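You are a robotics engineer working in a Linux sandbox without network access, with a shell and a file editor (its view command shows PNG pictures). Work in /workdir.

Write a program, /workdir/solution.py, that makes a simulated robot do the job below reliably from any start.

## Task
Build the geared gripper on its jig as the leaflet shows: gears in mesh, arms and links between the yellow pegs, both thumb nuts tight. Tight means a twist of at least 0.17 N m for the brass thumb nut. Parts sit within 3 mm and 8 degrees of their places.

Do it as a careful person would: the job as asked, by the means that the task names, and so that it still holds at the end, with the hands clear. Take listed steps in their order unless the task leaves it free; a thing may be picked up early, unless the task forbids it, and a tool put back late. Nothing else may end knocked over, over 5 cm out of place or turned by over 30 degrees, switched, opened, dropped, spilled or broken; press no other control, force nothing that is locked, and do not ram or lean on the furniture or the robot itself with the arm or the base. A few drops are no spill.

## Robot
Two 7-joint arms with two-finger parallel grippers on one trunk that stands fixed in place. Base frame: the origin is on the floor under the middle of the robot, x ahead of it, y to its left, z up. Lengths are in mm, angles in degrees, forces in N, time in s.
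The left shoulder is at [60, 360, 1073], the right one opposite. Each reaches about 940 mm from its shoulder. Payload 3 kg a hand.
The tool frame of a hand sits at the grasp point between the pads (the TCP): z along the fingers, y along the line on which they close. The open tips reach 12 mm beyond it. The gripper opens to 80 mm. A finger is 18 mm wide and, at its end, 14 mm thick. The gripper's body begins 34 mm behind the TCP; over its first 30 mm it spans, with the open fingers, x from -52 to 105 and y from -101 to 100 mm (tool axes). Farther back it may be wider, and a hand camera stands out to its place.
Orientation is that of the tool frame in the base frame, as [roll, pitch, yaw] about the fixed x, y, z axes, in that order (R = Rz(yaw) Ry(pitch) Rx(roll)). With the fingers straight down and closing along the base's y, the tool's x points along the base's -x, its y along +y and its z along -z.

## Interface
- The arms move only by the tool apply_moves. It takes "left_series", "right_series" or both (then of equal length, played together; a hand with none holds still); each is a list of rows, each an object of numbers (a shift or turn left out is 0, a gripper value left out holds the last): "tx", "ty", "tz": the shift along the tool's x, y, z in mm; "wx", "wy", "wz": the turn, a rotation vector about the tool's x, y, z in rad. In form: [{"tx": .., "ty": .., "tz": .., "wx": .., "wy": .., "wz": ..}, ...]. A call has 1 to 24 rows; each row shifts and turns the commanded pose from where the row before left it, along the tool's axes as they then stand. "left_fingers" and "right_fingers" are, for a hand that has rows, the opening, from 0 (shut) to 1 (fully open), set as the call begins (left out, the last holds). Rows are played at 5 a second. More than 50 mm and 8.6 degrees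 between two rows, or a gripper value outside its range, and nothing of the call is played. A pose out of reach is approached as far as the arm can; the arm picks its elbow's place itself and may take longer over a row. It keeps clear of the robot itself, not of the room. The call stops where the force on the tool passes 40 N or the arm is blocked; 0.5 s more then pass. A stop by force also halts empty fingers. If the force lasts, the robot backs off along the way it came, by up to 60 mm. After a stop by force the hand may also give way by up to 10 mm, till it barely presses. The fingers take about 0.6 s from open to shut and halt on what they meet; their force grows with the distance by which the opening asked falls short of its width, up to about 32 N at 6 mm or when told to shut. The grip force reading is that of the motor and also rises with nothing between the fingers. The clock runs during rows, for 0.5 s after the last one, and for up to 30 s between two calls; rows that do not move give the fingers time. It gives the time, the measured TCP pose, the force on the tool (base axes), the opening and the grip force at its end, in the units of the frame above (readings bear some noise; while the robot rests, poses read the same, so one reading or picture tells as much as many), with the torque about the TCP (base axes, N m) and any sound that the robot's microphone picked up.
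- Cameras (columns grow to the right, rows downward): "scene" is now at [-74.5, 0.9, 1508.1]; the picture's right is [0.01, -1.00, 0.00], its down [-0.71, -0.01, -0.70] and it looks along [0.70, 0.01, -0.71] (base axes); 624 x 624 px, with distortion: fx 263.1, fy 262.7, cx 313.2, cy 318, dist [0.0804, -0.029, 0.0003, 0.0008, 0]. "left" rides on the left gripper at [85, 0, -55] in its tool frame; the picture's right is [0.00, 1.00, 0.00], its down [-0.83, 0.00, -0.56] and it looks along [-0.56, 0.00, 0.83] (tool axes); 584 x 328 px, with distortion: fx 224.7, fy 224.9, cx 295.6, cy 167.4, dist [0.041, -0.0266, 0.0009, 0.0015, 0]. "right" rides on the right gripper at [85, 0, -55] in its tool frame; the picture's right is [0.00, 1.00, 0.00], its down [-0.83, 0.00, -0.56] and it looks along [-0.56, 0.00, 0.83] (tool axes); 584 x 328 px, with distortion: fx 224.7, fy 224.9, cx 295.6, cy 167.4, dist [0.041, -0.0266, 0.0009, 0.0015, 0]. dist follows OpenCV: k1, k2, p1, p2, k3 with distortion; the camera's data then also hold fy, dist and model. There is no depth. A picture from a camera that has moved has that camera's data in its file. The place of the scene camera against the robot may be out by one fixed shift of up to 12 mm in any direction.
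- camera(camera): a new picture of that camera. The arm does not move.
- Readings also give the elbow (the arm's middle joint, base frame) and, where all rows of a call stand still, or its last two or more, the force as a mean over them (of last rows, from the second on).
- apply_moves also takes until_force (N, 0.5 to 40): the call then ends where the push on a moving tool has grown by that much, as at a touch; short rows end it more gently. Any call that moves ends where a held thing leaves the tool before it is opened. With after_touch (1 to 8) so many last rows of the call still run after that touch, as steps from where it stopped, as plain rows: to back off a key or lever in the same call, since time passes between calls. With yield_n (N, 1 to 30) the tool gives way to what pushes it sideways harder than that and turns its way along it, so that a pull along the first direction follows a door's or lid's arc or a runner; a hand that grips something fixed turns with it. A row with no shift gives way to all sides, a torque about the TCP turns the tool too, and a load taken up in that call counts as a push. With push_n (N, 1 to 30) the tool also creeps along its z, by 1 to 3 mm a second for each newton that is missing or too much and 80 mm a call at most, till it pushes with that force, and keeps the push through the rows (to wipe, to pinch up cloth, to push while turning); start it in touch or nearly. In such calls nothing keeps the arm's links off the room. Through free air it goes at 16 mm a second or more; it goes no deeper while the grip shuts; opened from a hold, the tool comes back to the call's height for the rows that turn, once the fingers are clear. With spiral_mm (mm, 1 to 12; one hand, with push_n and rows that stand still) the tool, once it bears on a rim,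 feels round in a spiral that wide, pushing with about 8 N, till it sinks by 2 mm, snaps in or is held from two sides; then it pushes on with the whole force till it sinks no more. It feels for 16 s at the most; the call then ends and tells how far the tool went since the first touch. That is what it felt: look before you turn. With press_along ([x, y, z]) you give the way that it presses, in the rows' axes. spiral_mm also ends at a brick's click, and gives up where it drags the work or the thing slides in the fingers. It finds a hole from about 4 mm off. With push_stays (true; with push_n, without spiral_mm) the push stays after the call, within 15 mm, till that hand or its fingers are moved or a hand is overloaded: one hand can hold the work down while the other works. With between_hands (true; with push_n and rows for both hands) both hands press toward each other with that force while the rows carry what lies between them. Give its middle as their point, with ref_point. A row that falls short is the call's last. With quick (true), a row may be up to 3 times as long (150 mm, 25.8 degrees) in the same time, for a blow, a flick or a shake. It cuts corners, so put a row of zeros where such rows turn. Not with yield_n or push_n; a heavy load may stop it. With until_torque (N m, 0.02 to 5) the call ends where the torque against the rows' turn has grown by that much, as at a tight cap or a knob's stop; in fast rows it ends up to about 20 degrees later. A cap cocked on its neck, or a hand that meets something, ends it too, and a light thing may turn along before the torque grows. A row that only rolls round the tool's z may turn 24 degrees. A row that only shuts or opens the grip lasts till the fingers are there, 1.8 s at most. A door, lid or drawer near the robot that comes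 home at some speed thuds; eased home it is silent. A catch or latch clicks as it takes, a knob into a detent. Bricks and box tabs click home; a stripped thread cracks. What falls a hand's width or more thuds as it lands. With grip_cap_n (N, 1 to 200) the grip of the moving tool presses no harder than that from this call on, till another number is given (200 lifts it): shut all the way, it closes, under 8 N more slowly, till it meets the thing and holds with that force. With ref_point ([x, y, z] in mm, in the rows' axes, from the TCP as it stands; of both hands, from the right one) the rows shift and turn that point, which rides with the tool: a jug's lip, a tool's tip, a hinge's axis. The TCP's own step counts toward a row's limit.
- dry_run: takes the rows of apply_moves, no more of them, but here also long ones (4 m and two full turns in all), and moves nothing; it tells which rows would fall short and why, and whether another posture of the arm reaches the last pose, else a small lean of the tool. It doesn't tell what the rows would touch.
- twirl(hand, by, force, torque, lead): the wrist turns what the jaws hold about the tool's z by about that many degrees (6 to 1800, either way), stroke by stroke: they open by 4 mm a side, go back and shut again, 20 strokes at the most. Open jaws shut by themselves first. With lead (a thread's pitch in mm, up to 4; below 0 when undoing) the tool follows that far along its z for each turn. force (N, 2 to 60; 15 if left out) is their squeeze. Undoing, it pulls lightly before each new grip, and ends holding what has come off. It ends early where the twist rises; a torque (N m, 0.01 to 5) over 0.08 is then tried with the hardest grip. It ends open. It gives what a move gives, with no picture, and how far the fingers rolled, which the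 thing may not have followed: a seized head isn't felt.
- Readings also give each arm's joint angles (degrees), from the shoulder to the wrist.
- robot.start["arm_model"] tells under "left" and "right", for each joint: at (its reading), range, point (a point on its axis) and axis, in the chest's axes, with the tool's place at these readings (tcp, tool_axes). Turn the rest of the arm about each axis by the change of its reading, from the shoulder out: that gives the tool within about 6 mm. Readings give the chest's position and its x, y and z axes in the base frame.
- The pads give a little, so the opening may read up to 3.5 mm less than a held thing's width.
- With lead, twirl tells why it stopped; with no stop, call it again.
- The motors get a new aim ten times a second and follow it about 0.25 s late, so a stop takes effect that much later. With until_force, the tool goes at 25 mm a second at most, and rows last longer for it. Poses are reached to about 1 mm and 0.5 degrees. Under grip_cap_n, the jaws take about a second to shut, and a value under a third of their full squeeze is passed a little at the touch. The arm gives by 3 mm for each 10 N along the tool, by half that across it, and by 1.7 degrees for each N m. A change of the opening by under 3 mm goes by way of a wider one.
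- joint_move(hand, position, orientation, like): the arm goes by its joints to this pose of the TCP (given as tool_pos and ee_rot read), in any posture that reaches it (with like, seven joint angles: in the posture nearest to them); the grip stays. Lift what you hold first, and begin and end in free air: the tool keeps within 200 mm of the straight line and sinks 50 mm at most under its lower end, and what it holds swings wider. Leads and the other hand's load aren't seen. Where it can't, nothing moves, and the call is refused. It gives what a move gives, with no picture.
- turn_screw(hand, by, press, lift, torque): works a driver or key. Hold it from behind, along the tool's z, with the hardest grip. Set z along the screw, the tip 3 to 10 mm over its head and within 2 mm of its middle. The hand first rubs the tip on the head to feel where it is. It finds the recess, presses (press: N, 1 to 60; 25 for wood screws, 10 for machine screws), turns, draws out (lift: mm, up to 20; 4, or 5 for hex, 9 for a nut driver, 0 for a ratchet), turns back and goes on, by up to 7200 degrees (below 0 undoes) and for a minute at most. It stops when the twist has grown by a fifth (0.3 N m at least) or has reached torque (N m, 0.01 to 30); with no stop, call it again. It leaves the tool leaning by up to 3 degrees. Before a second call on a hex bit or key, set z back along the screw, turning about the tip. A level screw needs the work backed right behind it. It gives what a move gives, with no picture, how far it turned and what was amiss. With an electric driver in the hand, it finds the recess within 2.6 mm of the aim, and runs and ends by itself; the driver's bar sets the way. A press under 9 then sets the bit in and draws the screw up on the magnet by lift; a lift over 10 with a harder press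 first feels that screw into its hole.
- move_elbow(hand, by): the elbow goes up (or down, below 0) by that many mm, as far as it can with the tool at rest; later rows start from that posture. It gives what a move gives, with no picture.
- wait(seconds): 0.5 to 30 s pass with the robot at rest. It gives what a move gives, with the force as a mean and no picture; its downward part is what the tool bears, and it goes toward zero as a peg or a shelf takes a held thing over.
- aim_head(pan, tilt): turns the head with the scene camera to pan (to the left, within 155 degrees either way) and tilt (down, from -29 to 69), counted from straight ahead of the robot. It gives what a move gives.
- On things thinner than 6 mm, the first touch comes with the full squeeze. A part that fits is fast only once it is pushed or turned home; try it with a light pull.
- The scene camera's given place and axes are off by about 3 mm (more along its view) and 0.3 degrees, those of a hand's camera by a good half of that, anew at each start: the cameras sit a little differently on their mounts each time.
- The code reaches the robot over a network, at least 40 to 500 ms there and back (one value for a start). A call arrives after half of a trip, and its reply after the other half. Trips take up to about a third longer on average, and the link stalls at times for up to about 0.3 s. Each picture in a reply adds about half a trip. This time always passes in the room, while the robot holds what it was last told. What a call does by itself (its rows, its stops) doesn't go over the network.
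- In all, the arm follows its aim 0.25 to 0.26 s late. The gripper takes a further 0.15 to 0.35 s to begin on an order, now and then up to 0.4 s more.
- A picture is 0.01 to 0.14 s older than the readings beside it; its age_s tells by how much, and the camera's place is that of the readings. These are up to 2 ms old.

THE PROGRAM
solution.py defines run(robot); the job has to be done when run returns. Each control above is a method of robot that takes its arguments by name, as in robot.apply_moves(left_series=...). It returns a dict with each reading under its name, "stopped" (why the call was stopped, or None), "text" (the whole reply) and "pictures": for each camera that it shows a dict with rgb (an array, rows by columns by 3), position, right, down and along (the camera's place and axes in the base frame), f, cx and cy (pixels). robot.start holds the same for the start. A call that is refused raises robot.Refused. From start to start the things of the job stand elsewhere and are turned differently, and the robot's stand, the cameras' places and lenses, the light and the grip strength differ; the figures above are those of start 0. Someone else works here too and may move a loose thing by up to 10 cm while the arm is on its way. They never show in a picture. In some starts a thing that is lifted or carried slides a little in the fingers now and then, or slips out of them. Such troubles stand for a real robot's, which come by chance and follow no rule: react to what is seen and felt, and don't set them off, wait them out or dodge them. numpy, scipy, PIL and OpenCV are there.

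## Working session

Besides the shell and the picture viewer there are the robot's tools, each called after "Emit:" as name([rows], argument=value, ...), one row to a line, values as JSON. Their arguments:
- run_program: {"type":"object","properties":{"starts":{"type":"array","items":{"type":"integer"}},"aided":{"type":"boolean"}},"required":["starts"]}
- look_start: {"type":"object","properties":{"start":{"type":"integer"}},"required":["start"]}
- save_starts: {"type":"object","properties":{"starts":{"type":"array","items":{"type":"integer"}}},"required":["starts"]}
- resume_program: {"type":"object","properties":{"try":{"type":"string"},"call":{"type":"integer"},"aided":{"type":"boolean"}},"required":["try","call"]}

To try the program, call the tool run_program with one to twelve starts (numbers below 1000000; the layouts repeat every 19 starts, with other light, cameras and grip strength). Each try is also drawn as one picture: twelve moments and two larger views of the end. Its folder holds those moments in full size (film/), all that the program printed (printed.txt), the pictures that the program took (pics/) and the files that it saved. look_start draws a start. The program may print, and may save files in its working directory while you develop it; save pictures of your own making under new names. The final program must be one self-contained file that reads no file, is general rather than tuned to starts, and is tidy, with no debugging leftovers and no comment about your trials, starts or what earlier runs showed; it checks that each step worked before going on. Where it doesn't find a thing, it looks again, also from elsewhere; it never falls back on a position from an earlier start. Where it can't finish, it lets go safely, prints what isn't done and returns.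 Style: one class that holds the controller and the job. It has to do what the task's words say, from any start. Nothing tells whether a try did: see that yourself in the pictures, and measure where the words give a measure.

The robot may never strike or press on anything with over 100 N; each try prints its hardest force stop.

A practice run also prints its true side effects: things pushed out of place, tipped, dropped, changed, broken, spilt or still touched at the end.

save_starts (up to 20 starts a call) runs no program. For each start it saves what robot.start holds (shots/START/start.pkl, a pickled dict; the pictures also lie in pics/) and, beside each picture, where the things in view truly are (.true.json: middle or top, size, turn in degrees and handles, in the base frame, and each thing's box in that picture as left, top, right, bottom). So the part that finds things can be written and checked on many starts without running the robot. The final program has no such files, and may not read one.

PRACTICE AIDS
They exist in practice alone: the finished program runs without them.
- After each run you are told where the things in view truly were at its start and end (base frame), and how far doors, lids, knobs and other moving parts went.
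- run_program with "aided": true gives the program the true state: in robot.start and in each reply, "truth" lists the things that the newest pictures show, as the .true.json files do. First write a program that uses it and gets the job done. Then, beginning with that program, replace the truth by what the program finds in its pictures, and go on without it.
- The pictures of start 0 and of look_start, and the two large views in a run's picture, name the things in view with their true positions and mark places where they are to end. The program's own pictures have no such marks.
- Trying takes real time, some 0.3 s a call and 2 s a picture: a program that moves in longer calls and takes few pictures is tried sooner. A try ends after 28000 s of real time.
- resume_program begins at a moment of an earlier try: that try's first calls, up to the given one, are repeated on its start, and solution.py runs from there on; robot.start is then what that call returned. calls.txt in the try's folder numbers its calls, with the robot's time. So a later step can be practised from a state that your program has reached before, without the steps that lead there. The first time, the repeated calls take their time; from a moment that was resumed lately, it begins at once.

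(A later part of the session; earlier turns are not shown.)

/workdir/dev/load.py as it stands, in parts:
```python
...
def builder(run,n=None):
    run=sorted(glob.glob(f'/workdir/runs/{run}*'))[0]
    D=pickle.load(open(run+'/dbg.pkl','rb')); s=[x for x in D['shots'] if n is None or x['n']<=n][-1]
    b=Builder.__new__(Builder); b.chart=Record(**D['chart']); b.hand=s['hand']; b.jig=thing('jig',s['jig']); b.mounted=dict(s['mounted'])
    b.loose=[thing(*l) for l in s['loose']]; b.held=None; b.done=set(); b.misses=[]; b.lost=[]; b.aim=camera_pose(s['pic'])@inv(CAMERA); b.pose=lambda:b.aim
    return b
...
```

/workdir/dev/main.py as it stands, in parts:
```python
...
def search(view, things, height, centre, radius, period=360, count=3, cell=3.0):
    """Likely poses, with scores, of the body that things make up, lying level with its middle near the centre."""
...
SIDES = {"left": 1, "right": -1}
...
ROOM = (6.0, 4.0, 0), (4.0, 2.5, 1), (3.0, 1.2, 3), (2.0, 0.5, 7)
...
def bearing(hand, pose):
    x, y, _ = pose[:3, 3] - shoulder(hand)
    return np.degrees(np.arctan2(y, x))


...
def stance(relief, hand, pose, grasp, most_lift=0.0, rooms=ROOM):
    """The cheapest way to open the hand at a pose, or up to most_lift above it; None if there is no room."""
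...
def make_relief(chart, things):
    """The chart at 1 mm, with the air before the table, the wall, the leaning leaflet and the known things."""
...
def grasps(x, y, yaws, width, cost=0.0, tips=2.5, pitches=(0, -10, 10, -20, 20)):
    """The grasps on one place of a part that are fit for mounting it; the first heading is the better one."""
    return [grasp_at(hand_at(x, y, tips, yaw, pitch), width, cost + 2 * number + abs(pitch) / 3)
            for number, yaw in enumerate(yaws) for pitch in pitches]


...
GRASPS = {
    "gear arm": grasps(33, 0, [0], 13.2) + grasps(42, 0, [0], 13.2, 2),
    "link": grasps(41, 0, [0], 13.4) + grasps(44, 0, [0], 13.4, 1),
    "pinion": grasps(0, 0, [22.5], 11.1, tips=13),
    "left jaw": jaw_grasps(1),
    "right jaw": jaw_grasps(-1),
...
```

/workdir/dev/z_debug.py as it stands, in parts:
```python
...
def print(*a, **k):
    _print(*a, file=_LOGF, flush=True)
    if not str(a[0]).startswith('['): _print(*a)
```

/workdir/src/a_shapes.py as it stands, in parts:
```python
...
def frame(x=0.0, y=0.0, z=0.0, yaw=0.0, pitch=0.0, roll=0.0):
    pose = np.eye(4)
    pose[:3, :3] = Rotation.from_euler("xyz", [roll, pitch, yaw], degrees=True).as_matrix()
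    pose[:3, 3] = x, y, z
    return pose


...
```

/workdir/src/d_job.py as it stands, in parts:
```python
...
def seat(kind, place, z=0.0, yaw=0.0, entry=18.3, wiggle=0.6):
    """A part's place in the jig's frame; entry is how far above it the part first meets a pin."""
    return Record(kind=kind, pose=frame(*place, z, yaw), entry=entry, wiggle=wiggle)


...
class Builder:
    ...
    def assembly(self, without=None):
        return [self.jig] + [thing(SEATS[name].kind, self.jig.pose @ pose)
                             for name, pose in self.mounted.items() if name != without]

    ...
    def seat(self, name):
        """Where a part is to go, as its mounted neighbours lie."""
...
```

Emit:
run_program(starts=[70,71,28], aided=true)

```text
start 70: the program ran to its end; ended at 889 s after 594 calls; force stops 0; side effects: none; picture: runs/039_start70/film.png
truly, at the start (base frame, mm): gear arm middle [653.0, 62.0, 750.0], turned 11.0 degrees; straight link middle [626.0, -159.0, 750.0], turned -7.0 degrees; left jaw middle [751.0, -219.0, 751.0], turned -89.0 degrees; gear arm middle [636.0, 203.0, 750.0], turned 65.0 degrees; straight link middle [621.0, -237.0, 750.0], turned 174.0 degrees; right jaw middle [701.0, -319.0, 751.0], turned -6.0 degrees; drive pinion middle [767.0, -316.0, 753.0], turned -173.0 degrees; cover plate middle [750.0, 78.0, 744.0], turned 10.0 degrees; brass thumb nut middle [727.0, 162.0, 747.0], turned -168.0 degrees; brass thumb nut middle [812.0, 191.0, 747.0], turned 149.0 degrees; blue plug middle [742.0, 319.0, 746.0], turned -90.0 degrees; blue lead middle [653.0, 345.0, 743.0]; blue plug middle [742.0, 371.0, 746.0], turned -90.0 degrees; ink pad middle [650.0, -500.0, 808.0], turned -90.0 degrees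; red plug middle [740.0, 449.0, 746.0], turned -90.0 degrees; gripper jig middle [717.0, -60.0, 762.0], turned -90.0 degrees
truly, at the end (base frame, mm): gear arm middle [693.0, -31.0, 768.0], turned 37.0 degrees; straight link middle [733.0, -37.0, 768.0], turned 36.0 degrees; left jaw middle [754.0, -27.0, 777.0], turned -93.0 degrees; gear arm middle [692.0, -88.0, 768.0], turned -37.0 degrees; straight link middle [733.0, -82.0, 768.0], turned -37.0 degrees; right jaw middle [754.0, -92.0, 777.0], turned -89.0 degrees; drive pinion middle [647.0, -79.0, 771.0], turned -90.0 degrees; cover plate middle [680.0, -59.0, 770.0], turned -90.0 degrees; brass thumb nut middle [702.0, -59.0, 782.0], turned -124.0 degrees; brass thumb nut middle [648.0, -45.0, 782.0], turned -120.0 degrees; ink pad middle [650.0, -500.0, 808.0], turned -90.0 degrees; red lead middle [654.0, 475.0, 743.0]; test card middle [630.0, -670.0, 800.0], turned -85.0 degrees; blue lead middle [653.0, 345.0, 743.0]; red plug middle [740.0, 449.0, 746.0], turned -90.0 degrees; red plug middle [740.0, 501.0, 746.0], turned -90.0 degrees
front nut: tight with 0.28 N m after 6.3 turns
rear nut: tight with 0.24 N m after 6.6 turns
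the gripper is built

start 71: the program ran to its end; ended at 856 s after 520 calls; force stops 0; side effects: none; picture: runs/039_start71/film.png
truly, at the start (base frame, mm): gear arm middle [668.0, 67.0, 750.0], turned 38.0 degrees; straight link middle [623.0, -191.0, 750.0], turned -1.0 degrees; left jaw middle [720.0, -225.0, 751.0], turned -93.0 degrees; gear arm middle [595.0, 157.0, 750.0], turned -5.0 degrees; straight link middle [591.0, -225.0, 750.0], turned -4.0 degrees; right jaw middle [710.0, -314.0, 751.0], turned -150.0 degrees; drive pinion middle [557.0, -294.0, 753.0], turned 13.0 degrees; cover plate middle [634.0, 248.0, 744.0], turned 72.0 degrees; brass thumb nut middle [752.0, 53.0, 747.0], turned -169.0 degrees; brass thumb nut middle [723.0, 208.0, 747.0], turned 148.0 degrees; ink pad middle [600.0, -500.0, 808.0], turned -90.0 degrees; rubber stamp middle [760.0, -490.0, 839.0], turned -90.0 degrees; gripper jig middle [667.0, -60.0, 762.0], turned -90.0 degrees; gripper leaflet middle [838.0, -60.0, 889.0], turned -90.0 degrees; blue lead middle [603.0, 345.0, 743.0]; blue plug middle [692.0, 319.0, 746.0], turned -90.0 degrees
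truly, at the end (base frame, mm): gear arm middle [642.0, -88.0, 768.0], turned -37.0 degrees; left jaw middle [704.0, -27.0, 777.0], turned -91.0 degrees; gear arm middle [642.0, -31.0, 768.0], turned 37.0 degrees; straight link middle [682.0, -82.0, 768.0], turned -36.0 degrees; right jaw middle [704.0, -92.0, 777.0], turned -89.0 degrees; drive pinion middle [597.0, -79.0, 771.0], turned 48.0 degrees; cover plate middle [630.0, -60.0, 770.0], turned -90.0 degrees; brass thumb nut middle [597.0, -45.0, 782.0], turned -115.0 degrees; brass thumb nut middle [651.0, -59.0, 782.0], turned 99.0 degrees; ink pad middle [600.0, -500.0, 808.0], turned -90.0 degrees; red lead middle [604.0, 475.0, 743.0]; test card middle [580.0, -670.0, 800.0], turned -85.0 degrees; blue lead middle [603.0, 345.0, 743.0]; red plug middle [690.0, 449.0, 746.0], turned -90.0 degrees; red plug middle [690.0, 501.0, 746.0], turned -90.0 degrees; rubber stamp middle [760.0, -490.0, 839.0], turned -90.0 degrees
front nut: tight with 0.28 N m after 6.1 turns
rear nut: tight with 0.37 N m after 6.1 turns
the gripper is built

start 28: the program ran to its end; ended at 1141 s after 687 calls; force stops 0; side effects: none; picture: runs/039_start28/film.png
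truly, at the start (base frame, mm): gear arm middle [565.0, 184.0, 750.0], turned -4.0 degrees; straight link middle [721.0, -49.0, 750.0], turned 3.0 degrees; left jaw middle [706.0, -157.0, 751.0], turned 160.0 degrees; gear arm middle [601.0, 294.0, 750.0], turned -25.0 degrees; straight link middle [636.0, -70.0, 750.0], turned -17.0 degrees; right jaw middle [557.0, -196.0, 751.0], turned -39.0 degrees; drive pinion middle [800.0, -221.0, 753.0], turned -157.0 degrees; cover plate middle [710.0, 157.0, 744.0], turned -84.0 degrees; brass thumb nut middle [707.0, 272.0, 747.0], turned 100.0 degrees; brass thumb nut middle [749.0, 322.0, 747.0], turned -158.0 degrees; blue lead middle [603.0, 445.0, 743.0]; ink pad middle [600.0, -400.0, 808.0], turned -90.0 degrees; gripper jig middle [667.0, 40.0, 762.0], turned -90.0 degrees; blue plug middle [692.0, 419.0, 746.0], turned -90.0 degrees; blue plug middle [692.0, 471.0, 746.0], turned -90.0 degrees; rubber stamp middle [760.0, -390.0, 839.0], turned -90.0 degrees
truly, at the end (base frame, mm): gear arm middle [642.0, 69.0, 768.0], turned 37.0 degrees; straight link middle [682.0, 18.0, 768.0], turned -37.0 degrees; left jaw middle [705.0, 74.0, 777.0], turned -91.0 degrees; gear arm middle [643.0, 11.0, 768.0], turned -38.0 degrees; straight link middle [683.0, 63.0, 768.0], turned 37.0 degrees; right jaw middle [704.0, 7.0, 777.0], turned -89.0 degrees; drive pinion middle [598.0, 20.0, 771.0], turned -46.0 degrees; cover plate middle [630.0, 40.0, 770.0], turned -90.0 degrees; brass thumb nut middle [652.0, 40.0, 782.0], turned 154.0 degrees; brass thumb nut middle [598.0, 54.0, 782.0], turned -50.0 degrees; ink pad middle [600.0, -400.0, 808.0], turned -90.0 degrees; test card middle [580.0, -570.0, 800.0],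 turned -85.0 degrees; blue lead middle [603.0, 445.0, 743.0]; red lead middle [604.0, 575.0, 743.0]; blue plug middle [692.0, 471.0, 746.0], turned -90.0 degrees; blue plug middle [692.0, 419.0, 746.0], turned -90.0 degrees
front nut: tight with 0.24 N m after 6.6 turns
rear nut: tight with 0.22 N m after 6.6 turns
the gripper is built
```

```bash
cd /workdir; cat > dev/tw.py <<'EOF'
import re,sys,glob
for run in sys.argv[1:]:
    print(run); cur=[]; 
    for l in open(f'/workdir/runs/{run}/log.txt'):
        m=re.search(r'turn ([\d.]+) z ([\d.]+) F \[(.*?)\] T \[(.*?)\]',l)
        if m and float(m[1])>5.7:
            F=[float(x) for x in m[3].split()]; T=[float(x) for x in m[4].split()]
            cur.append((float(m[1]),float(m[2]),F,T))
        elif 'release' in l or 'tight' in l:
            if cur: print('  turns %.2f z %.1f'%cur[0][:2],'T',[round(100*c[3][2]) for c in cur],'\n      Fz',[round(c[2][2]) for c in cur],'Fxy',[round((c[2][0]**2+c[2][1]**2)**.5) for c in cur])
            cur=[]
            if 'tight' in l: print(l.strip())
        if 'plan' in l and 'nut' in l: print(l[:60])
EOF
python dev/tw.py 039_start70 039_start71 039_start28
```

```text
039_start70
[ 453.6 #320] plan front nut nut left grasp [0.0, 0.0, 19.5,
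[ 456.2 #322] plan front nut nut left grasp [0.0, 0.0, 19.5,
  turns 5.78 z 793.8 T [-4] 
      Fz [0] Fxy [3]
  turns 6.09 z 795.1 T [-3, 6, 1, 0, 8, 9, 9, 19, 20, 21, 15, 14, 17, 9, -1, 1, 0, 17, 28] 
      Fz [2, 0, 0, 2, 3, 3, 3, 2, 3, 2, 4, 3, 3, 3, 5, 3, 4, 3, 3] Fxy [1, 0, 0, 1, 1, 1, 4, 3, 2, 1, 6, 2, 1, 2, 1, 1, 1, 1, 1]
front nut: tight with 0.28 N m after 6.3 turns
[ 636.4 #423] plan rear nut nut left grasp [0.0, 0.0, 19.5, 
[ 641.5 #427] plan rear nut nut left grasp [0.0, 0.0, 19.5, 
[ 652.5 #433] plan rear nut nut left grasp [0.0, 0.0, 19.5, 
[ 659.5 #437] plan rear nut nut left grasp [0.0, 0.0, 19.5, 
  turns 5.78 z 796.9 T [0] 
      Fz [0] Fxy [3]
  turns 6.02 z 797.5 T [-3, 10, 10, 6, 12, 22, 19, 14, 2, 8, 7, 2, 2, 7, 22, 23, 19, 11, 5, 8, 3, 1] 
      Fz [0, 0, -1, 0, 0, 0, 0, 0, 1, 0, 0, -1, 1, 0, 0, 0, 0, 1, 0, 0, 0, -1] Fxy [1, 1, 1, 1, 1, 1, 2, 0, 1, 2, 2, 1, 1, 0, 0, 2, 2, 4, 3, 3, 5, 2]
  turns 6.23 z 797.7 T [2, -2, 9, 15, 20, 17, 15, 13, 5, 7, -1, 15, 16, 19, 17, 6, 16, 5, -1, -4, 8] 
      Fz [0, 2, 3, 2, 3, 2, 2, -1, 0, 0, 0, -1, 0, 0, 1, 0, 0, 0, 0, 0, 0] Fxy [2, 5, 6, 4, 3, 1, 1, 1, 3, 0, 1, 1, 1, 2, 1, 1, 1, 1, 1, 1, 0]
  turns 6.44 z 797.1 T [3, 3, 1, 5, 16, 16, 20, 13, 1, 4, 1, 1, 13, 20, 24] 
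      Fz [0, 0, 0, -2, -1, -1, 0, 0, 1, 0, 0, 0, 4, 4, 3] Fxy [1, 4, 4, 1, 3, 2, 2, 3, 1, 2, 4, 2, 3, 3, 4]
rear nut: tight with 0.24 N m after 6.6 turns
039_start71
[ 435.6 #296] plan front nut nut left grasp [0.0, 0.0, 19.5,
[ 442.1 #300] plan front nut nut left grasp [0.0, 0.0, 19.5,
  turns 5.78 z 794.3 T [-1] 
      Fz [0] Fxy [5]
  turns 6.01 z 795.1 T [-5, 10, 11, 20, 16, 22, 15, 11, 7, 8, 4, 15, 19, 28] 
      Fz [-1, 1, 1, 2, 0, 0, 0, 1, 0, 2, 3, 3, 2, 0] Fxy [0, 3, 5, 4, 1, 1, 1, 2, 1, 0, 1, 4, 3, 1]
front nut: tight with 0.28 N m after 6.1 turns
[ 628.1 #398] plan rear nut nut left grasp [-3.11, 0.0, 15.6
[ 632.6 #401] plan rear nut nut left grasp [-3.11, 0.0, 15.6
[ 656.6 #416] plan rear nut nut left grasp [0.0, 0.0, 19.5, 
[ 658.0 #418] plan rear nut nut left grasp [0.0, 0.0, 19.5, 
  turns 5.78 z 796.2 T [-3] 
      Fz [0] Fxy [1]
  turns 6.02 z 797.3 T [-1, 9, 17, 22, 20, 16, 13, 9, 2, -1, 12, 23, 18, 37] 
      Fz [0, 0, 1, 1, 0, 0, 0, 0, -1, -1, -1, 0, 1, 0] Fxy [1, 1, 1, 1, 2, 2, 1, 1, 0, 2, 3, 0, 1, 4]
rear nut: tight with 0.37 N m after 6.1 turns
039_start28
[ 553.7 #339] plan front nut nut left grasp [0.0, 0.0, 19.5,
[ 556.8 #341] plan front nut nut left grasp [0.0, 0.0, 19.5,
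  turns 5.78 z 793.0 T [3] 
      Fz [-3] Fxy [0]
  turns 6.03 z 794.3 T [-1, 7, 8, 14, 9, 9, 17, 14, 11, 8, 8, 5, -1, 11, 16, 20, 10, 16, 1, 4, 4, -6] 
      Fz [1, 0, 0, 0, 0, 0, 0, 0, 0, 0, 0, -1, 0, 1, 0, 0, 0, 0, 0, 1, 0, 1] Fxy [1, 0, 0, 0, 1, 0, 1, 0, 0, 1, 1, 1, 1, 0, 1, 1, 2, 1, 1, 0, 1, 1]
  turns 6.24 z 794.0 T [3, 1, -8, 10, 24, 22, 12, 9, 15, 8, 3, -2, 9, 13, 16, 14, 12, 11, 5, 2, 5] 
      Fz [0, 1, 0, 0, 0, -1, 0, 0, 0, 0, 1, 3, 3, 2, 3, 3, 3, 3, 3, 3, 4] Fxy [3, 4, 1, 0, 0, 0, 2, 1, 3, 2, 1, 1, 2, 0, 1, 3, 2, 1, 2, 2, 0]
  turns 6.44 z 793.9 T [6, 4, -3, -2, 12, 19, 12, 17, 14, 9, 6, -3, 0, 19, 18, 13, 17, 11] 
      Fz [0, 0, 0, 1, 0, -1, -1, 0, 0, 1, 0, 0, 0, 0, 0, -1, 0, 0] Fxy [1, 2, 2, 1, 1, 1, 1, 1, 2, 0, 1, 1, 1, 3, 2, 3, 4, 1]
front nut: tight with 0.24 N m after 6.6 turns
[ 817.2 #496] plan rear nut nut left grasp [-3.11, 0.0, 15.6
[ 827.1 #502] plan rear nut nut left grasp [0.0, 0.0, 15.0, 
[ 840.4 #508] plan rear nut nut left grasp [0.0, 0.0, 15.0, 
[ 870.1 #524] plan rear nut nut left grasp [0.0, 0.0, 19.5, 
[ 872.6 #527] plan rear nut nut left grasp [0.0, 0.0, 19.5, 
  turns 5.78 z 796.4 T [-1] 
      Fz [-1] Fxy [3]
  turns 6.04 z 796.9 T [-1, 6, 17, 15, 12, 3, 5, 0, 6, 11, 22, 14, 3, 14, 6, -7, -1, 6, 11, 21, 16, 9] 
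      Fz [0, 1, 0, 0, 1, 0, 0, 0, 1, 1, 1, 2, 1, 2, 1, 0, 1, 0, 1, -1, 1, 0] Fxy [1, 0, 0, 0, 1, 1, 1, 1, 4, 4, 4, 4, 4, 6, 3, 4, 4, 4, 3, 5, 4, 3]
  turns 6.25 z 797.8 T [0, 12, 18, 13, 13, 12, 8, 4, 0, 2, 10, 20, 13, 10, 8, 4, 6, 1, 8, 14, 17] 
      Fz [2, -1, 1, 1, 2, 0, 1, 0, 1, 0, 1, 1, 1, 0, 0, 0, 1, 0, 0, 0, -1] Fxy [4, 5, 6, 5, 5, 4, 6, 4, 6, 3, 3, 3, 4, 2, 4, 1, 4, 1, 0, 0, 1]
  turns 6.45 z 796.7 T [-2, 4, 9, 16, 14, 10, 8, 10, 7, -4, 10, 10, 11, 13, 12, 13, 6, 4] 
      Fz [2, 0, 0, 0, 0, 0, 0, 0, 1, 0, 0, 0, -1, 0, 1, 0, 1, 0] Fxy [4, 3, 5, 3, 5, 5, 2, 5, 5, 1, 1, 1, 0, 1, 1, 0, 2, 1]
rear nut: tight with 0.22 N m after 6.6 turns
```

```bash
cd /workdir; cat dev/rs.py; sed -n 1,200p src/c_space.py; tail -12 runs/039_start28/log.txt | cut -c1-200; tail -8 runs/039_start28/calls.txt
```

```text
from st import *
def vec(p): return np.r_[p[:3, 3], Rotation.from_matrix(p[:3, :3]).as_euler('xyz', degrees=True)[::-1]].round(0).tolist()
def one(a):
    run,n,kind,v=a; b=builder(run,n); b.setbacks=0; part=thing(kind,frame(*v)); b.lost=[part]; out=[]
    b.use=lambda h:setattr(b,'hand',h); b.travel=lambda *a,**k:None
    def grip(t):
        out.append(f'GRIP {t.hand} c{t.cost:.0f} w{t.grasp.width} g{vec(t.grasp.pose)} at {vec(t.stance.pose)} o{t.stance.opening:.0f}')
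        b.held=Record(kind=kind,width=t.grasp.width,grasp=t.grasp,offset=inv(t.grasp.pose))
    def put(**k):
        h=b.held; s=b.free_spot(h,b.hand,t_(h),()) or b.free_spot(h,b.hand,laying(kind,t_(h)),(),36) or b.free_spot(h,b.hand,laying(kind,t_(h)),())
        out.append('NO SPOT' if not s else f'lay lean {lean(s.pose@h.offset):.0f} drop {bottom(thing(kind,s.pose@h.offset))-b.chart.table:.0f} hand {vec(s.pose)}')
        if s and lean(s.pose@h.offset)>55 and len(out)<5 and lean(part.pose)<120:
            P=s.pose@h.offset; e=Rotation.from_matrix(part.pose[:3,:3]).as_euler('xyz',degrees=True); Q=frame(*P[:2,3],0,heading(P),20.5 if e[0]>0 else -24,90*np.sign(e[0])); Q[2,3]+=b.chart.table-bottom(thing(kind,Q)); b.held=None; b.lost=[thing(kind,Q)]; out.append('\n      =>'); b.rescue(b.lost[0])
    t_=lambda h:grasp_at(inv(h.offset),h.grasp.width)
    b.grip=grip; b.put_down=put; b.drag=lambda t:out.append(f'DRAG {t.hand} c{t.cost:.0f} at {vec(t.stance.pose)} by {t.drag[:2,3].round()}')
    t0=time.time()
    try: b.rescue(part)
    except RuntimeError as e: out.append('FAIL')
    return f'{run} {n} {kind} lean {lean(part.pose):.0f} {time.time()-t0:.0f}s '+' '.join(out)
C=[];seen=[]
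for r in sorted(sum([glob.glob('/workdir/runs/%s*'%p) for p in sys.argv[1].split(',')],[])):
    for l in open(r+'/log.txt'):
        m=re.search(r"#(\d+)\] HUNTED ([a-z ]*?) (\[.*?\])",l)
        if m:
            v=eval(m[3]); P=frame(*v)
            if (lean(P)>4 or v[2]>743) and not any(k==m[2] and q==r and near(P,o,8,15) for q,k,o in seen) and sum(q==r for q,_,_ in seen)<6: seen.append((r,m[2],P)); C.append((r.split('/')[-1],int(m[1]),m[2],v))
for s in Pool(2).imap(one,[c for c in C if len(sys.argv)<3 or re.search(sys.argv[2],c[2])]): print(s,flush=True)
# ---------------------------------------------------------------- room for the hands

SIDES = {"left": 1, "right": -1}
# The widest opening; how far the fingertips, and the part of the pads that grips, are beyond the TCP.
OPEN, TIP, PAD = 80.0, 12.0, 8.0
TOOL = np.diag([-1.0, 1, -1, 1])
CAMERA = frame(-85, 0, 55, yaw=90, roll=145.79)
# Boxes round the gripper's body, its camera and the wrist: x, y and z ranges in the hand's frame.
BODY = [(-20, 20, -101, 101, 34, 50), (-31, 31, -101, 101, 50, 105), (20, 52, -18, 18, 42, 80),
        (-110, -20, -22, 22, 48, 80), (-45, 45, -45, 45, 105, 170)]
# From roomy to tight: the gap between an open finger and the part, the margin round the hand, the cost.
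ROOM = (6.0, 4.0, 0), (4.0, 2.5, 1), (3.0, 1.2, 3), (2.0, 0.5, 7)
# Where a hand looks over its side of the table: ahead of the jig, aside of it, above the table, turned outward.
LOOKOUTS = (-90, 110, 170, 0), (20, 130, 170, 0), (20, 270, 170, 0), (-90, 270, 170, 0), (-40, 470, 280, -30)
CELL, UNSEEN, WALL, LEAFLET_LEAN = 4, 200.0, 1000.0, 0.3


def shoulder(hand):
    return np.array([60.0, 360.0 * SIDES[hand], 1073.0])


def bearing(hand, pose):
    x, y, _ = pose[:3, 3] - shoulder(hand)
    return np.degrees(np.arctan2(y, x))


def swing(hand, pose):
    """How far the last joint is from the middle of its range."""
    return wrap(heading(pose) - bearing(hand, pose) + 45 * SIDES[hand])


def in_reach(hand, pose):
    to_shoulder = shoulder(hand) - moved(pose, (0, 0, 207))
    along = to_shoulder @ pose[:3, 2]
    stretch = np.hypot(along, norm(to_shoulder - along * pose[:3, 2]) - 88)
    return stretch < 712 and lean(pose) < 59 and abs(swing(hand, pose)) < 152


def drawn_in(hand, pose):
    """The pose, drawn toward the shoulder until it is well within reach."""
    offset = pose[:2, 3] - shoulder(hand)[:2]
    return frame(*offset * min(0, 780 / norm(offset) - 1)) @ pose


def way(hand, start, end, pace, turn=8.0):
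    """Poses from start to end, at most pace and turn apart, turning the way that the wrist can."""
    ends = np.array([[*pose[:3, 3], swing(hand, pose) + bearing(hand, pose) - 45 * SIDES[hand],
                      *Rotation.from_matrix(pose[:3, :3]).as_euler("xyz", degrees=True)[1::-1]]
                     for pose in (start, end)])
    *shift, yaw, pitch, roll = np.abs(ends[1] - ends[0])
    steps = int(np.ceil(max(norm(shift) / pace, np.hypot(yaw + roll, pitch) / turn, 1)))
    return [frame(*values) for values in np.linspace(*ends, steps + 1)]


def row(start, end):
    step = TOOL @ inv(start) @ end @ TOOL
    values = *step[:3, 3], *Rotation.from_matrix(step[:3, :3]).as_rotvec()
    return dict(zip(("tx", "ty", "tz", "wx", "wy", "wz"), map(float, values)))


def skin(limits, margin, below, spacing):
    """Points on the bottom and the sides of a box that is grown by the margins."""
    x0, x1, y0, y1, z0, z1 = limits
    ranges = (x0 - margin, x1 + margin), (y0 - margin, y1 + margin), (z0 - below, z1)
    grid = np.stack(np.meshgrid(*[np.linspace(a, b, int((b - a) / spacing) + 2) for a, b in ranges], indexing="ij"), -1)
    return np.vstack([face.reshape(-1, 3) for face in (grid[0], grid[-1], grid[:, 0], grid[:, -1], grid[:, :, 0])])


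@lru_cache(maxsize=256)
def hand_points(width, opening, margin):
    """The skin of a hand whose fingers sweep from the opening to the width."""
    points = [skin(limits, margin + 2, 3, 9) for limits in BODY]
    for outer, low, high in FINGER:
        side = skin((-9, 9, width / 2 + margin, opening / 2 + outer, low, high), margin, 0.7, 3 if low < 0 else 6)
        points += [side, side * (1, -1, 1)]
    return np.vstack(points).astype(np.float32)


def clearance(relief, points):
    """How far the lowest of the points is above the relief."""
    columns, rows = np.rint(points[:, :2] - relief.origin).astype(int).T
    heights = relief.heights[rows.clip(0, relief.heights.shape[0] - 1), columns.clip(0, relief.heights.shape[1] - 1)]
    return np.min(points[:, 2] - heights)


def stance(relief, hand, pose, grasp, most_lift=0.0, rooms=ROOM):
    """The cheapest way to open the hand at a pose, or up to most_lift above it; None if there is no room."""
    best = None
    for gap, margin, cost in rooms if in_reach(hand, pose) else ():
        if best is None or cost < best.cost:
            opening = min(grasp.span + 2 * gap, OPEN)
            lift = max(0.0, -clearance(relief, moved(pose, hand_points(grasp.width, opening, margin))))
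            if lift <= most_lift and (best is None or cost + lift < best.cost):
                best = Record(cost=cost + lift, pose=raised(pose, lift), lift=lift, opening=opening)
    return best


def make_chart(jig):
    """A map of how high things may stand above the table; it starts out unseen."""
    x, y, z = jig.pose[:3, 3]
    ground = np.stack(np.meshgrid(x + np.arange(-340, 340, CELL), y + np.arange(-640, 640, CELL)), -1)
    return Record(ground=ground, table=z - JIG_HEIGHT, jig=moved(jig.pose, (125, 0, 0)),
                  heights=np.full(ground.shape[:2], UNSEEN), covered=np.zeros(ground.shape[:2], bool))


def cells(chart, points):
    return (points[..., :2] - chart.ground[0, 0]) / CELL


def carve(chart, view, known):
    """Lowers the chart wherever the view looks through to the table, and notes what known things cover."""
    hidden = grown(outline_mask(view, view.occluders), 4)
    table = (~grown(~view.masks["lit table"], 1) & ~hidden).astype(np.uint8)
    _, labels, stats, _ = cv2.connectedComponentsWithStats(table)
    if not table.any() or stats[1:, 4].max() < 8000:
        return
    table = labels == stats[1:, 4].argmax() + 1
    covered = grown(outline_mask(view, known), 6) & ~hidden
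    beside = grown(paint(known, partial(cells, chart), chart.heights.shape, lambda *_: 1), 4)
    chart.covered |= beside & (sample(covered, project(view, at_height(chart.ground, chart.table))) > 0.5)
    for height in (0, 5, *range(10, int(UNSEEN), 10)):
        pixels = project(view, at_height(chart.ground, chart.table + height))
        clear = sample(table | (covered & (height >= 40)), pixels) > 0.9
        chart.heights[clear & (chart.heights > height)] = height


def make_relief(chart, things):
    """The chart at 1 mm, with the air before the table, the wall, the leaning leaflet and the known things."""
    heights, (x, y) = chart.heights.copy(), np.moveaxis(chart.ground, -1, 0)
    bare = heights == 0
    if bare.any():
        top = cv2.fillConvexPoly(np.zeros(bare.shape, np.uint8), hull(np.argwhere(bare)[:, ::-1]).astype(np.int32), 1)
        heights[(top > 0) & chart.covered] = 0
        fronts = np.where(bare, x, np.inf).min(1, keepdims=True)
        front = np.median(fronts[np.isfinite(fronts)])
        heights[x < np.where(fronts < front + 50, fronts, front - 60)] = 0
    blocked = np.cumsum((heights > 20) & (x > chart.jig[0] - 20), 1) > 0
    feet = np.where(bare & ~blocked, x, chart.jig[0]).max(1)
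    aside = y[:, 0] - chart.jig[1]
    foot = np.percentile(feet[np.abs(aside) < 180], 70)
    heights[(heights >= UNSEEN) & (x > chart.jig[0])] = WALL
    heights = cv2.dilate(heights, np.ones((3, 3)))
    for side in (side * aside for side in (1, -1)):
        edge = side[(feet > foot + 30) & (side > 150)].min(initial=250)
        behind = ((0 <= side) & (side < edge + CELL))[:, None] & (x >= foot - 2 * CELL)
        heights[behind] = np.maximum(x[behind] - foot + CELL, 0) / LEAFLET_LEAN
    heights = cv2.resize(heights + chart.table, None, fx=CELL, fy=CELL, interpolation=cv2.INTER_NEAREST)
    origin = chart.ground[0, 0] - (CELL - 1) / 2
    tops = paint(things, lambda points: points[..., :2] - origin, heights.shape, lambda _, __, height: height)
    return Record(origin=origin, heights=np.maximum(heights, tops))


def elbow_room(chart, relief, height):
    """A function that tells how far points are from anything higher than this, or zero if off the table."""
    low = relief.heights[::CELL, ::CELL] < chart.table + height
    room = ndimage.distance_transform_edt(low) * CELL * ~grown((chart.heights > 0) & ~chart.covered, 3)
    return lambda points: sample(room, cells(chart, points), 0, cv2.INTER_NEAREST)


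def grasp_at(pose, width, cost=0.0, shift=0.0, roll=0.0, spare=0.0):
    """A hand's pose in the frame of the part that it holds.

    The open hand may stand shifted or rolled against that, and shove or tip the part as it shuts.
    It may also stand higher by what there is to spare.
    """
    return Record(pose=pose, width=width, cost=cost, spare=spare, span=width + 2 * abs(shift) + abs(roll) / 4,
                  skew=frame(0, shift, -PAD, roll=roll) @ frame(z=PAD))


def hand_at(x, y, tips, yaw, pitch):
    return frame(x, y, tips + 6 * abs(np.sin(np.radians(pitch))), yaw, pitch) @ frame(z=TIP)


def grasps(x, y, yaws, width, cost=0.0, tips=2.5, pitches=(0, -10, 10, -20, 20)):
    """The grasps on one place of a part that are fit for mounting it; the first heading is the better one."""
    return [grasp_at(hand_at(x, y, tips, yaw, pitch), width, cost + 2 * number + abs(pitch) / 3)
            for number, yaw in enumerate(yaws) for pitch in pitches]


def jaw_grasps(side):
    slant = -JAW_SLANT * side
    return sum([grasps(*polar(along, slant), (slant, slant + 180), 15.2, cost)
                for along, cost in ((17.75, 0), (9, 2), (27, 2))], [])


GRASPS = {
    "gear arm": grasps(33, 0, [0], 13.2) + grasps(42, 0, [0], 13.2, 2),
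    "link": grasps(41, 0, [0], 13.4) + grasps(44, 0, [0], 13.4, 1),
    "pinion": grasps(0, 0, [22.5], 11.1, tips=13),
    "left jaw": jaw_grasps(1),
    "right jaw": jaw_grasps(-1),
    "cover": sum([grasps(x, 0, (0, 180), 59.2, cost) for x, cost in ((-10, 0), (5, 1), (-22, 2))], []),
    "nut": grasps(0, 0, [0], 25.0, tips=7.5, pitches=[0]),
}


def jaw_pinches(side):
    slant, on_block = -JAW_SLANT * side, ((0, 13.0, 0), (90, 21.8, 0), (90 - 22 * side, 25.0, 8))
    return [(*polar(along, slant), [slant], 15.2, 2.5, 4, 0) for along in (3, 18, 32)] \
        + [(50, -17.3 * side, [-21.2 * side], 12.6, 2.5, 4, 3)] \
[1127.7 #678] turn 6.58 z 796.7 F [ 0.4 -0.9  1.3] T [0.05 0.05 0.12]
[1128.6 #679] turn 6.59 z 796.6 F [-0.1  0.4 -0.2] T [ 0.03 -0.02  0.13]
[1129.6 #680] turn 6.60 z 796.7 F [ 0.8 -1.9  0.9] T [-0.05 -0.03  0.06]
[1130.6 #681] turn 6.61 z 796.7 F [0.4 0.4 0.5] T [0.05 0.01 0.04]
[1130.6 #681] release [598.42, 53.9, 796.73, 2.6, 0.0, -0.0] F [0.4 0.4 0.5] w 23.5
rear nut: tight with 0.22 N m after 6.6 turns
[1131.9 #682] release [598.42, 53.9, 796.73, 2.6, 0.0, -0.0] F [-0.3  0.6  0.7] w 30.7
[1139.3 #686]    joints left [422.92, 471.1, 1000.33, -0.2] [12.7, -27.4, -30.4, 154.1, -17.3, 51.2, -4.0] elbow [-7.0, 417.0, 1386.0]
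[1139.3 #687]    reply None ['left hand out of reach, approached as far as the arm can: row 1'] [423.7, 471.7, 1000.7] F [0.5, 0.3, -0.8] T [0.0, 0.0, 0.01]
[1140.6 #687]    parked left [5.2, -25.8, -22.8, 154.4, -12.5, 50.3, -7.7] [423.7, 471.7, 1000.7]
the gripper is built
[1140.6 #687] cpu 35.389218062999994
680 1129.6 s apply_moves
681 1130.6 s apply_moves
682 1131.9 s apply_moves
683 1133.3 s apply_moves
684 1134.4 s apply_moves
685 1136.0 s apply_moves
686 1139.3 s apply_moves
687 1140.6 s move_elbow
```

```bash
cd /workdir; sed -n 140,200p src/a_shapes.py; grep -n "resume\|dbg.pkl" dev/sc*.py | head; cat > dev/n5.py <<'EOF'
from load import *
for run in ('039_start28','039_start70'):
    b=builder(run)
    for tips in (7.5,5.5,4.0):
        main.GRASPS['nut']=grasps(0,0,[0],25.0,tips=tips,pitches=[0])
        for name in ('front nut','rear nut'):
            if name=='front nut': m=b.mounted.pop('rear nut')
            relief,grasp=make_relief(b.chart,b.assembly(name)+b.loose),main.GRASPS['nut'][0]
            place=b.seat(name); first=bearing(b.hand,place)-45*SIDES[b.hand]+140
            for room in (ROOM[2:3],ROOM[3:4]):
                o=[stance(relief,b.hand,frame(*place[:3,3],first-t)@grasp.pose,grasp,30,room) for t in range(0,281,10)]
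                print(run[-2:],tips,name,room[0][:2],'first %.0f'%first,'z %.1f'%place[2,3],[round(s.lift,1) if s else None for s in o])
            if name=='front nut': b.mounted['rear nut']=m
EOF
cd dev; python n5.py | sed 's/np.float64//g;s/np.float32//g;s/[()]//g' | cut -c1-250
```

```text
ARM, ARM_ANGLE, JAW_SPAN, JAW_SLANT = 44.6, 37.5, (33.75, -11), 18.05
GEAR_PIN, LINK_PIN, PINION_PIN = (0, 20), (33.75, 9), (-33.3, -20)
STUDS = (20.8, 0), (-32.8, 14)
PEGS = (67.8, 23.6), (56.6, 38.1), (34.0, 34.7), (22.6, 49.1)
JIG_HEIGHT, COVER_SEAT, THICKNESS = 17.8, 8.3, 8.0


def both_sides(places):
    return [(x, side * y) for x, y in places for side in (1, -1)]


def jaw_shape(side):
    return joined(prism("green", bar((0, 0), (33.75, -11 * side), 7.6), 0, 8, [(0, 0, 3.2), (33.75, -11 * side, 3.2)]),
                  prism("green", bar((44, -15 * side), (70, -25.1 * side), 6.3), 0, 8),
                  prism("green", box(61.1, 82.9, -21.2 * side, -28.2 * side), 0, 22),
                  prism("pink", box(61.1, 82.9, -28.2 * side, -34.2 * side), 0, 22))


SHAPES = {
    "jig": [prism("grey", box(-55, 125, -65, 65), -JIG_HEIGHT, -0.1),
            prism("red", hull(*[disc(-42, y, 8) for y in (26, -26)], *[disc(34, y, 12) for y in (22, -22)]), 0, 0),
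            pin(*PINION_PIN, 0, 14)]
    + [pin(x, y, 0, 18.3) for x, y in both_sides([GEAR_PIN, LINK_PIN])]
    + [pin(x, y, 0, 25.5, 3.0) for x, y in STUDS]
    + [pin(x, y, 0, 4.5, 1.6, "yellow") for x, y in both_sides(PEGS)]
    + [pin(x, y, 0, 8, 4.0, "grey") for x, y in both_sides([(110, 22)])],
    "gear arm": joined(
        prism("green", np.vstack([cog([(15.5, 2.67), (19.5, 2.37), (22.9, 1.45)], 7.5 + 30 * np.arange(1, 11)),
                                  polar(15.7, [-34, -20, 0])]), 0, 8, [(0, 0, 3.05)]),
        prism("green", bar((12, 0), (ARM, 0), 6.6), 0, 8), pin(ARM, 0, 8, 20)),
    "link": [prism("white", bar((0, 0), (ARM, 0), 6.7), 0, 8, [(0, 0, 3.0)]), pin(ARM, 0, 8, 20)],
    "pinion": [prism("black", cog([(8.8, 2.3), (13.0, 2.3), (16.2, 1.2)], 22.5 + 45 * np.arange(8)), 0, 8),
               prism("black", disc(0, 0, 6.0, 8), 8, 26)],
    "left jaw": jaw_shape(1),
    "right jaw": jaw_shape(-1),
    "cover": [prism("pink", box(-44.8, 43.1, -29.6, 29.6), 0, 8,
                    [(x, y, 3.4) for x, y in both_sides([GEAR_PIN, LINK_PIN]) + list(STUDS)]
                    + [(*PINION_PIN, 6.85)])],
    "nut": [prism("brass", disc(0, 0, 12.5), 4.5, 15, [(0, 0, 3.0)]), pin(0, 0, 0, 4.5, 6.0, "collar")],
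}
PARTS = [kind for kind in SHAPES if kind != "jig"]
SYMMETRY = {"pinion": 45, "nut": 15}
# Poses that look much like the true one from afar.
LOOKALIKES = {"link": [frame(ARM, yaw=180)], "cover": [frame(-1.7, yaw=180)], "pinion": [frame(yaw=15), frame(yaw=30)]}
# A finger in three steps from its tip: thickness, lower and upper end.
FINGER = (14, -12, 10), (20, 10, 19), (26, 19, 34)


def fingers(opening):
    return [prism("finger", box(-9, 9, side * opening / 2, side * (opening / 2 + thickness)), low, high)
            for side in (1, -1) for thickness, low, high in FINGER]


def thing(kind, pose):
    return Record(kind=kind, shape=SHAPES[kind], pose=pose, fresh=False)


def carried(things, pose):
    """The things, moved as one body that brings the first of them to the pose."""
    return [thing(item.kind, pose @ inv(things[0].pose) @ item.pose) for item in things]

28 7.5 front nut 3.0, 1.2 first 67 z 773.8 [0.0, 0.0, 0.0, 0.0, 0.0, 0.0, 0.0, 0.0, 0.0, 0.0, 0.0, 0.0, 0.0, 0.0, 0.0, 0.0, 0.0, 0.0, 0.0, 0.0, 0.0, 0.0, 0.0, 0.0, 0.0, 0.0, 0.0, 0.0, 0.0]
28 7.5 front nut 2.0, 0.5 first 67 z 773.8 [0.0, 0.0, 0.0, 0.0, 0.0, 0.0, 0.0, 0.0, 0.0, 0.0, 0.0, 0.0, 0.0, 0.0, 0.0, 0.0, 0.0, 0.0, 0.0, 0.0, 0.0, 0.0, 0.0, 0.0, 0.0, 0.0, 0.0, 0.0, 0.0]
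28 7.5 rear nut 3.0, 1.2 first 65 z 773.8 [0.0, 0.0, 0.0, 0.0, 2.9, 2.9, 2.9, 2.9, 2.9, 2.9, 0.0, 0.0, 0.0, 0.0, 0.0, 0.0, 0.0, 0.0, 0.0, 0.0, 0.0, 0.0, 2.9, 2.9, 2.9, 2.9, 2.9, 2.9, 0.0]
28 7.5 rear nut 2.0, 0.5 first 65 z 773.8 [0.0, 0.0, 0.0, 0.0, 2.9, 2.9, 2.9, 2.9, 2.9, 2.9, 0.0, 0.0, 0.0, 0.0, 0.0, 0.0, 0.0, 0.0, 0.0, 0.0, 0.0, 0.0, 2.9, 2.9, 2.9, 2.9, 2.9, 2.9, 0.0]
28 5.5 front nut 3.0, 1.2 first 67 z 773.8 [0.0, 0.0, 0.0, 0.0, 0.0, 0.0, 0.0, 0.0, 0.0, 0.0, 0.0, 0.0, 0.0, 0.0, 0.0, 0.0, 0.0, 0.0, 0.0, 0.0, 0.0, 0.0, 0.0, 0.0, 0.0, 0.0, 0.0, 0.0, 0.0]
28 5.5 front nut 2.0, 0.5 first 67 z 773.8 [0.0, 0.0, 0.0, 0.0, 0.0, 0.0, 0.0, 0.0, 0.0, 0.0, 0.0, 0.0, 0.0, 0.0, 0.0, 0.0, 0.0, 0.0, 0.0, 0.0, 0.0, 0.0, 0.0, 0.0, 0.0, 0.0, 0.0, 0.0, 0.0]
28 5.5 rear nut 3.0, 1.2 first 65 z 773.8 [0.0, 0.0, 0.0, 0.0, 4.9, 4.9, 4.9, 4.9, 4.9, 4.9, 0.0, 0.0, 0.0, 0.0, 0.0, 0.0, 0.0, 0.0, 0.0, 0.0, 0.0, 0.0, 4.9, 4.9, 4.9, 4.9, 4.9, 4.9, 0.0]
28 5.5 rear nut 2.0, 0.5 first 65 z 773.8 [0.0, 0.0, 0.0, 0.0, 4.9, 4.9, 4.9, 4.9, 4.9, 4.9, 0.0, 0.0, 0.0, 0.0, 0.0, 0.0, 0.0, 0.0, 0.0, 0.0, 0.0, 0.0, 4.9, 4.9, 4.9, 4.9, 4.9, 4.9, 0.0]
28 4.0 front nut 3.0, 1.2 first 67 z 773.8 [0.0, 0.0, 0.0, 0.0, 0.0, 0.0, 0.0, 0.0, 0.0, 0.0, 0.0, 0.0, 0.0, 0.0, 0.0, 0.0, 0.0, 0.0, 0.0, 0.0, 0.0, 0.0, 0.0, 0.0, 0.0, 0.0, 0.0, 0.0, 0.0]
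28 4.0 front nut 2.0, 0.5 first 67 z 773.8 [0.0, 0.0, 0.0, 0.0, 0.0, 0.0, 0.0, 0.0, 0.0, 0.0, 0.0, 0.0, 0.0, 0.0, 0.0, 0.0, 0.0, 0.0, 0.0, 0.0, 0.0, 0.0, 0.0, 0.0, 0.0, 0.0, 0.0, 0.0, 0.0]
28 4.0 rear nut 3.0, 1.2 first 65 z 773.8 [0.0, 0.0, 0.0, 0.0, 6.4, 6.4, 6.4, 6.4, 6.4, 6.4, 0.0, 0.0, 0.0, 0.0, 0.0, 0.0, 0.0, 0.0, 0.0, 0.0, 0.0, 0.0, 6.4, 6.4, 6.4, 6.4, 6.4, 6.4, 0.0]
28 4.0 rear nut 2.0, 0.5 first 65 z 773.8 [0.0, 0.0, 0.0, 0.0, 6.4, 6.4, 6.4, 6.4, 6.4, 6.4, 0.0, 0.0, 0.0, 0.0, 0.0, 0.0, 0.0, 0.0, 0.0, 0.0, 0.0, 0.0, 6.4, 6.4, 6.4, 6.4, 6.4, 6.4, 0.0]
70 7.5 front nut 3.0, 1.2 first 62 z 774.4 [0.0, 0.0, 0.0, 0.0, 0.0, 0.0, 0.0, 0.0, 0.0, 0.0, 0.0, 0.0, 0.0, 0.0, 0.0, 0.0, 0.0, 0.0, 0.0, 0.0, 0.0, 0.0, 0.0, 0.0, 0.0, 0.0, 0.0, 0.0, 0.0]
70 7.5 front nut 2.0, 0.5 first 62 z 774.4 [0.0, 0.0, 0.0, 0.0, 0.0, 0.0, 0.0, 0.0, 0.0, 0.0, 0.0, 0.0, 0.0, 0.0, 0.0, 0.0, 0.0, 0.0, 0.0, 0.0, 0.0, 0.0, 0.0, 0.0, 0.0, 0.0, 0.0, 0.0, 0.0]
70 7.5 rear nut 3.0, 1.2 first 60 z 774.4 [0.0, 0.0, 0.0, 0.0, 2.9, 2.9, 2.9, 2.9, 2.9, 2.9, 0.0, 0.0, 0.0, 0.0, 0.0, 0.0, 0.0, 0.0, 0.0, 0.0, 0.0, 0.0, 2.9, 2.9, 2.9, 2.9, 2.9, 2.9, 0.0]
70 7.5 rear nut 2.0, 0.5 first 60 z 774.4 [0.0, 0.0, 0.0, 0.0, 2.9, 2.9, 2.9, 2.9, 2.9, 0.0, 0.0, 0.0, 0.0, 0.0, 0.0, 0.0, 0.0, 0.0, 0.0, 0.0, 0.0, 0.0, 2.9, 2.9, 2.9, 2.9, 2.9, 0.0, 0.0]
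70 5.5 front nut 3.0, 1.2 first 62 z 774.4 [0.0, 0.0, 0.0, 0.0, 0.0, 0.0, 0.0, 0.0, 0.0, 0.0, 0.0, 0.0, 0.0, 0.0, 0.0, 0.0, 0.0, 0.0, 0.0, 0.0, 0.0, 0.0, 0.0, 0.0, 0.0, 0.0, 0.0, 0.0, 0.0]
70 5.5 front nut 2.0, 0.5 first 62 z 774.4 [0.0, 0.0, 0.0, 0.0, 0.0, 0.0, 0.0, 0.0, 0.0, 0.0, 0.0, 0.0, 0.0, 0.0, 0.0, 0.0, 0.0, 0.0, 0.0, 0.0, 0.0, 0.0, 0.0, 0.0, 0.0, 0.0, 0.0, 0.0, 0.0]
70 5.5 rear nut 3.0, 1.2 first 60 z 774.4 [0.0, 0.0, 0.0, 0.0, 4.9, 4.9, 4.9, 4.9, 4.9, 4.9, 0.0, 0.0, 0.0, 0.0, 0.0, 0.0, 0.0, 0.0, 0.0, 0.0, 0.0, 0.0, 4.9, 4.9, 4.9, 4.9, 4.9, 4.9, 0.0]
70 5.5 rear nut 2.0, 0.5 first 60 z 774.4 [0.0, 0.0, 0.0, 0.0, 4.9, 4.9, 4.9, 4.9, 4.9, 0.0, 0.0, 0.0, 0.0, 0.0, 0.0, 0.0, 0.0, 0.0, 0.0, 0.0, 0.0, 0.0, 4.9, 4.9, 4.9, 4.9, 4.9, 0.0, 0.0]
70 4.0 front nut 3.0, 1.2 first 62 z 774.4 [0.0, 0.0, 0.0, 0.0, 0.0, 0.0, 0.0, 0.0, 0.0, 0.0, 0.0, 0.0, 0.0, 0.0, 0.0, 0.0, 0.0, 0.0, 0.0, 0.0, 0.0, 0.0, 0.0, 0.0, 0.0, 0.0, 0.0, 0.0, 0.0]
70 4.0 front nut 2.0, 0.5 first 62 z 774.4 [0.0, 0.0, 0.0, 0.0, 0.0, 0.0, 0.0, 0.0, 0.0, 0.0, 0.0, 0.0, 0.0, 0.0, 0.0, 0.0, 0.0, 0.0, 0.0, 0.0, 0.0, 0.0, 0.0, 0.0, 0.0, 0.0, 0.0, 0.0, 0.0]
70 4.0 rear nut 3.0, 1.2 first 60 z 774.4 [0.0, 0.0, 0.0, 0.0, 6.4, 6.4, 6.4, 6.4, 6.4, 6.4, 0.0, 0.0, 0.0, 0.0, 0.0, 0.0, 0.0, 0.0, 0.0, 0.0, 0.0, 0.0, 6.4, 6.4, 6.4, 6.4, 6.4, 6.4, 0.0]
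70 4.0 rear nut 2.0, 0.5 first 60 z 774.4 [0.0, 0.0, 0.0, 0.0, 6.4, 6.4, 6.4, 6.4, 6.4, 0.0, 0.0, 0.0, 0.0, 0.0, 0.0, 0.0, 0.0, 0.0, 0.0, 0.0, 0.0, 0.0, 6.4, 6.4, 6.4, 6.4, 6.4, 0.0, 0.0]
```

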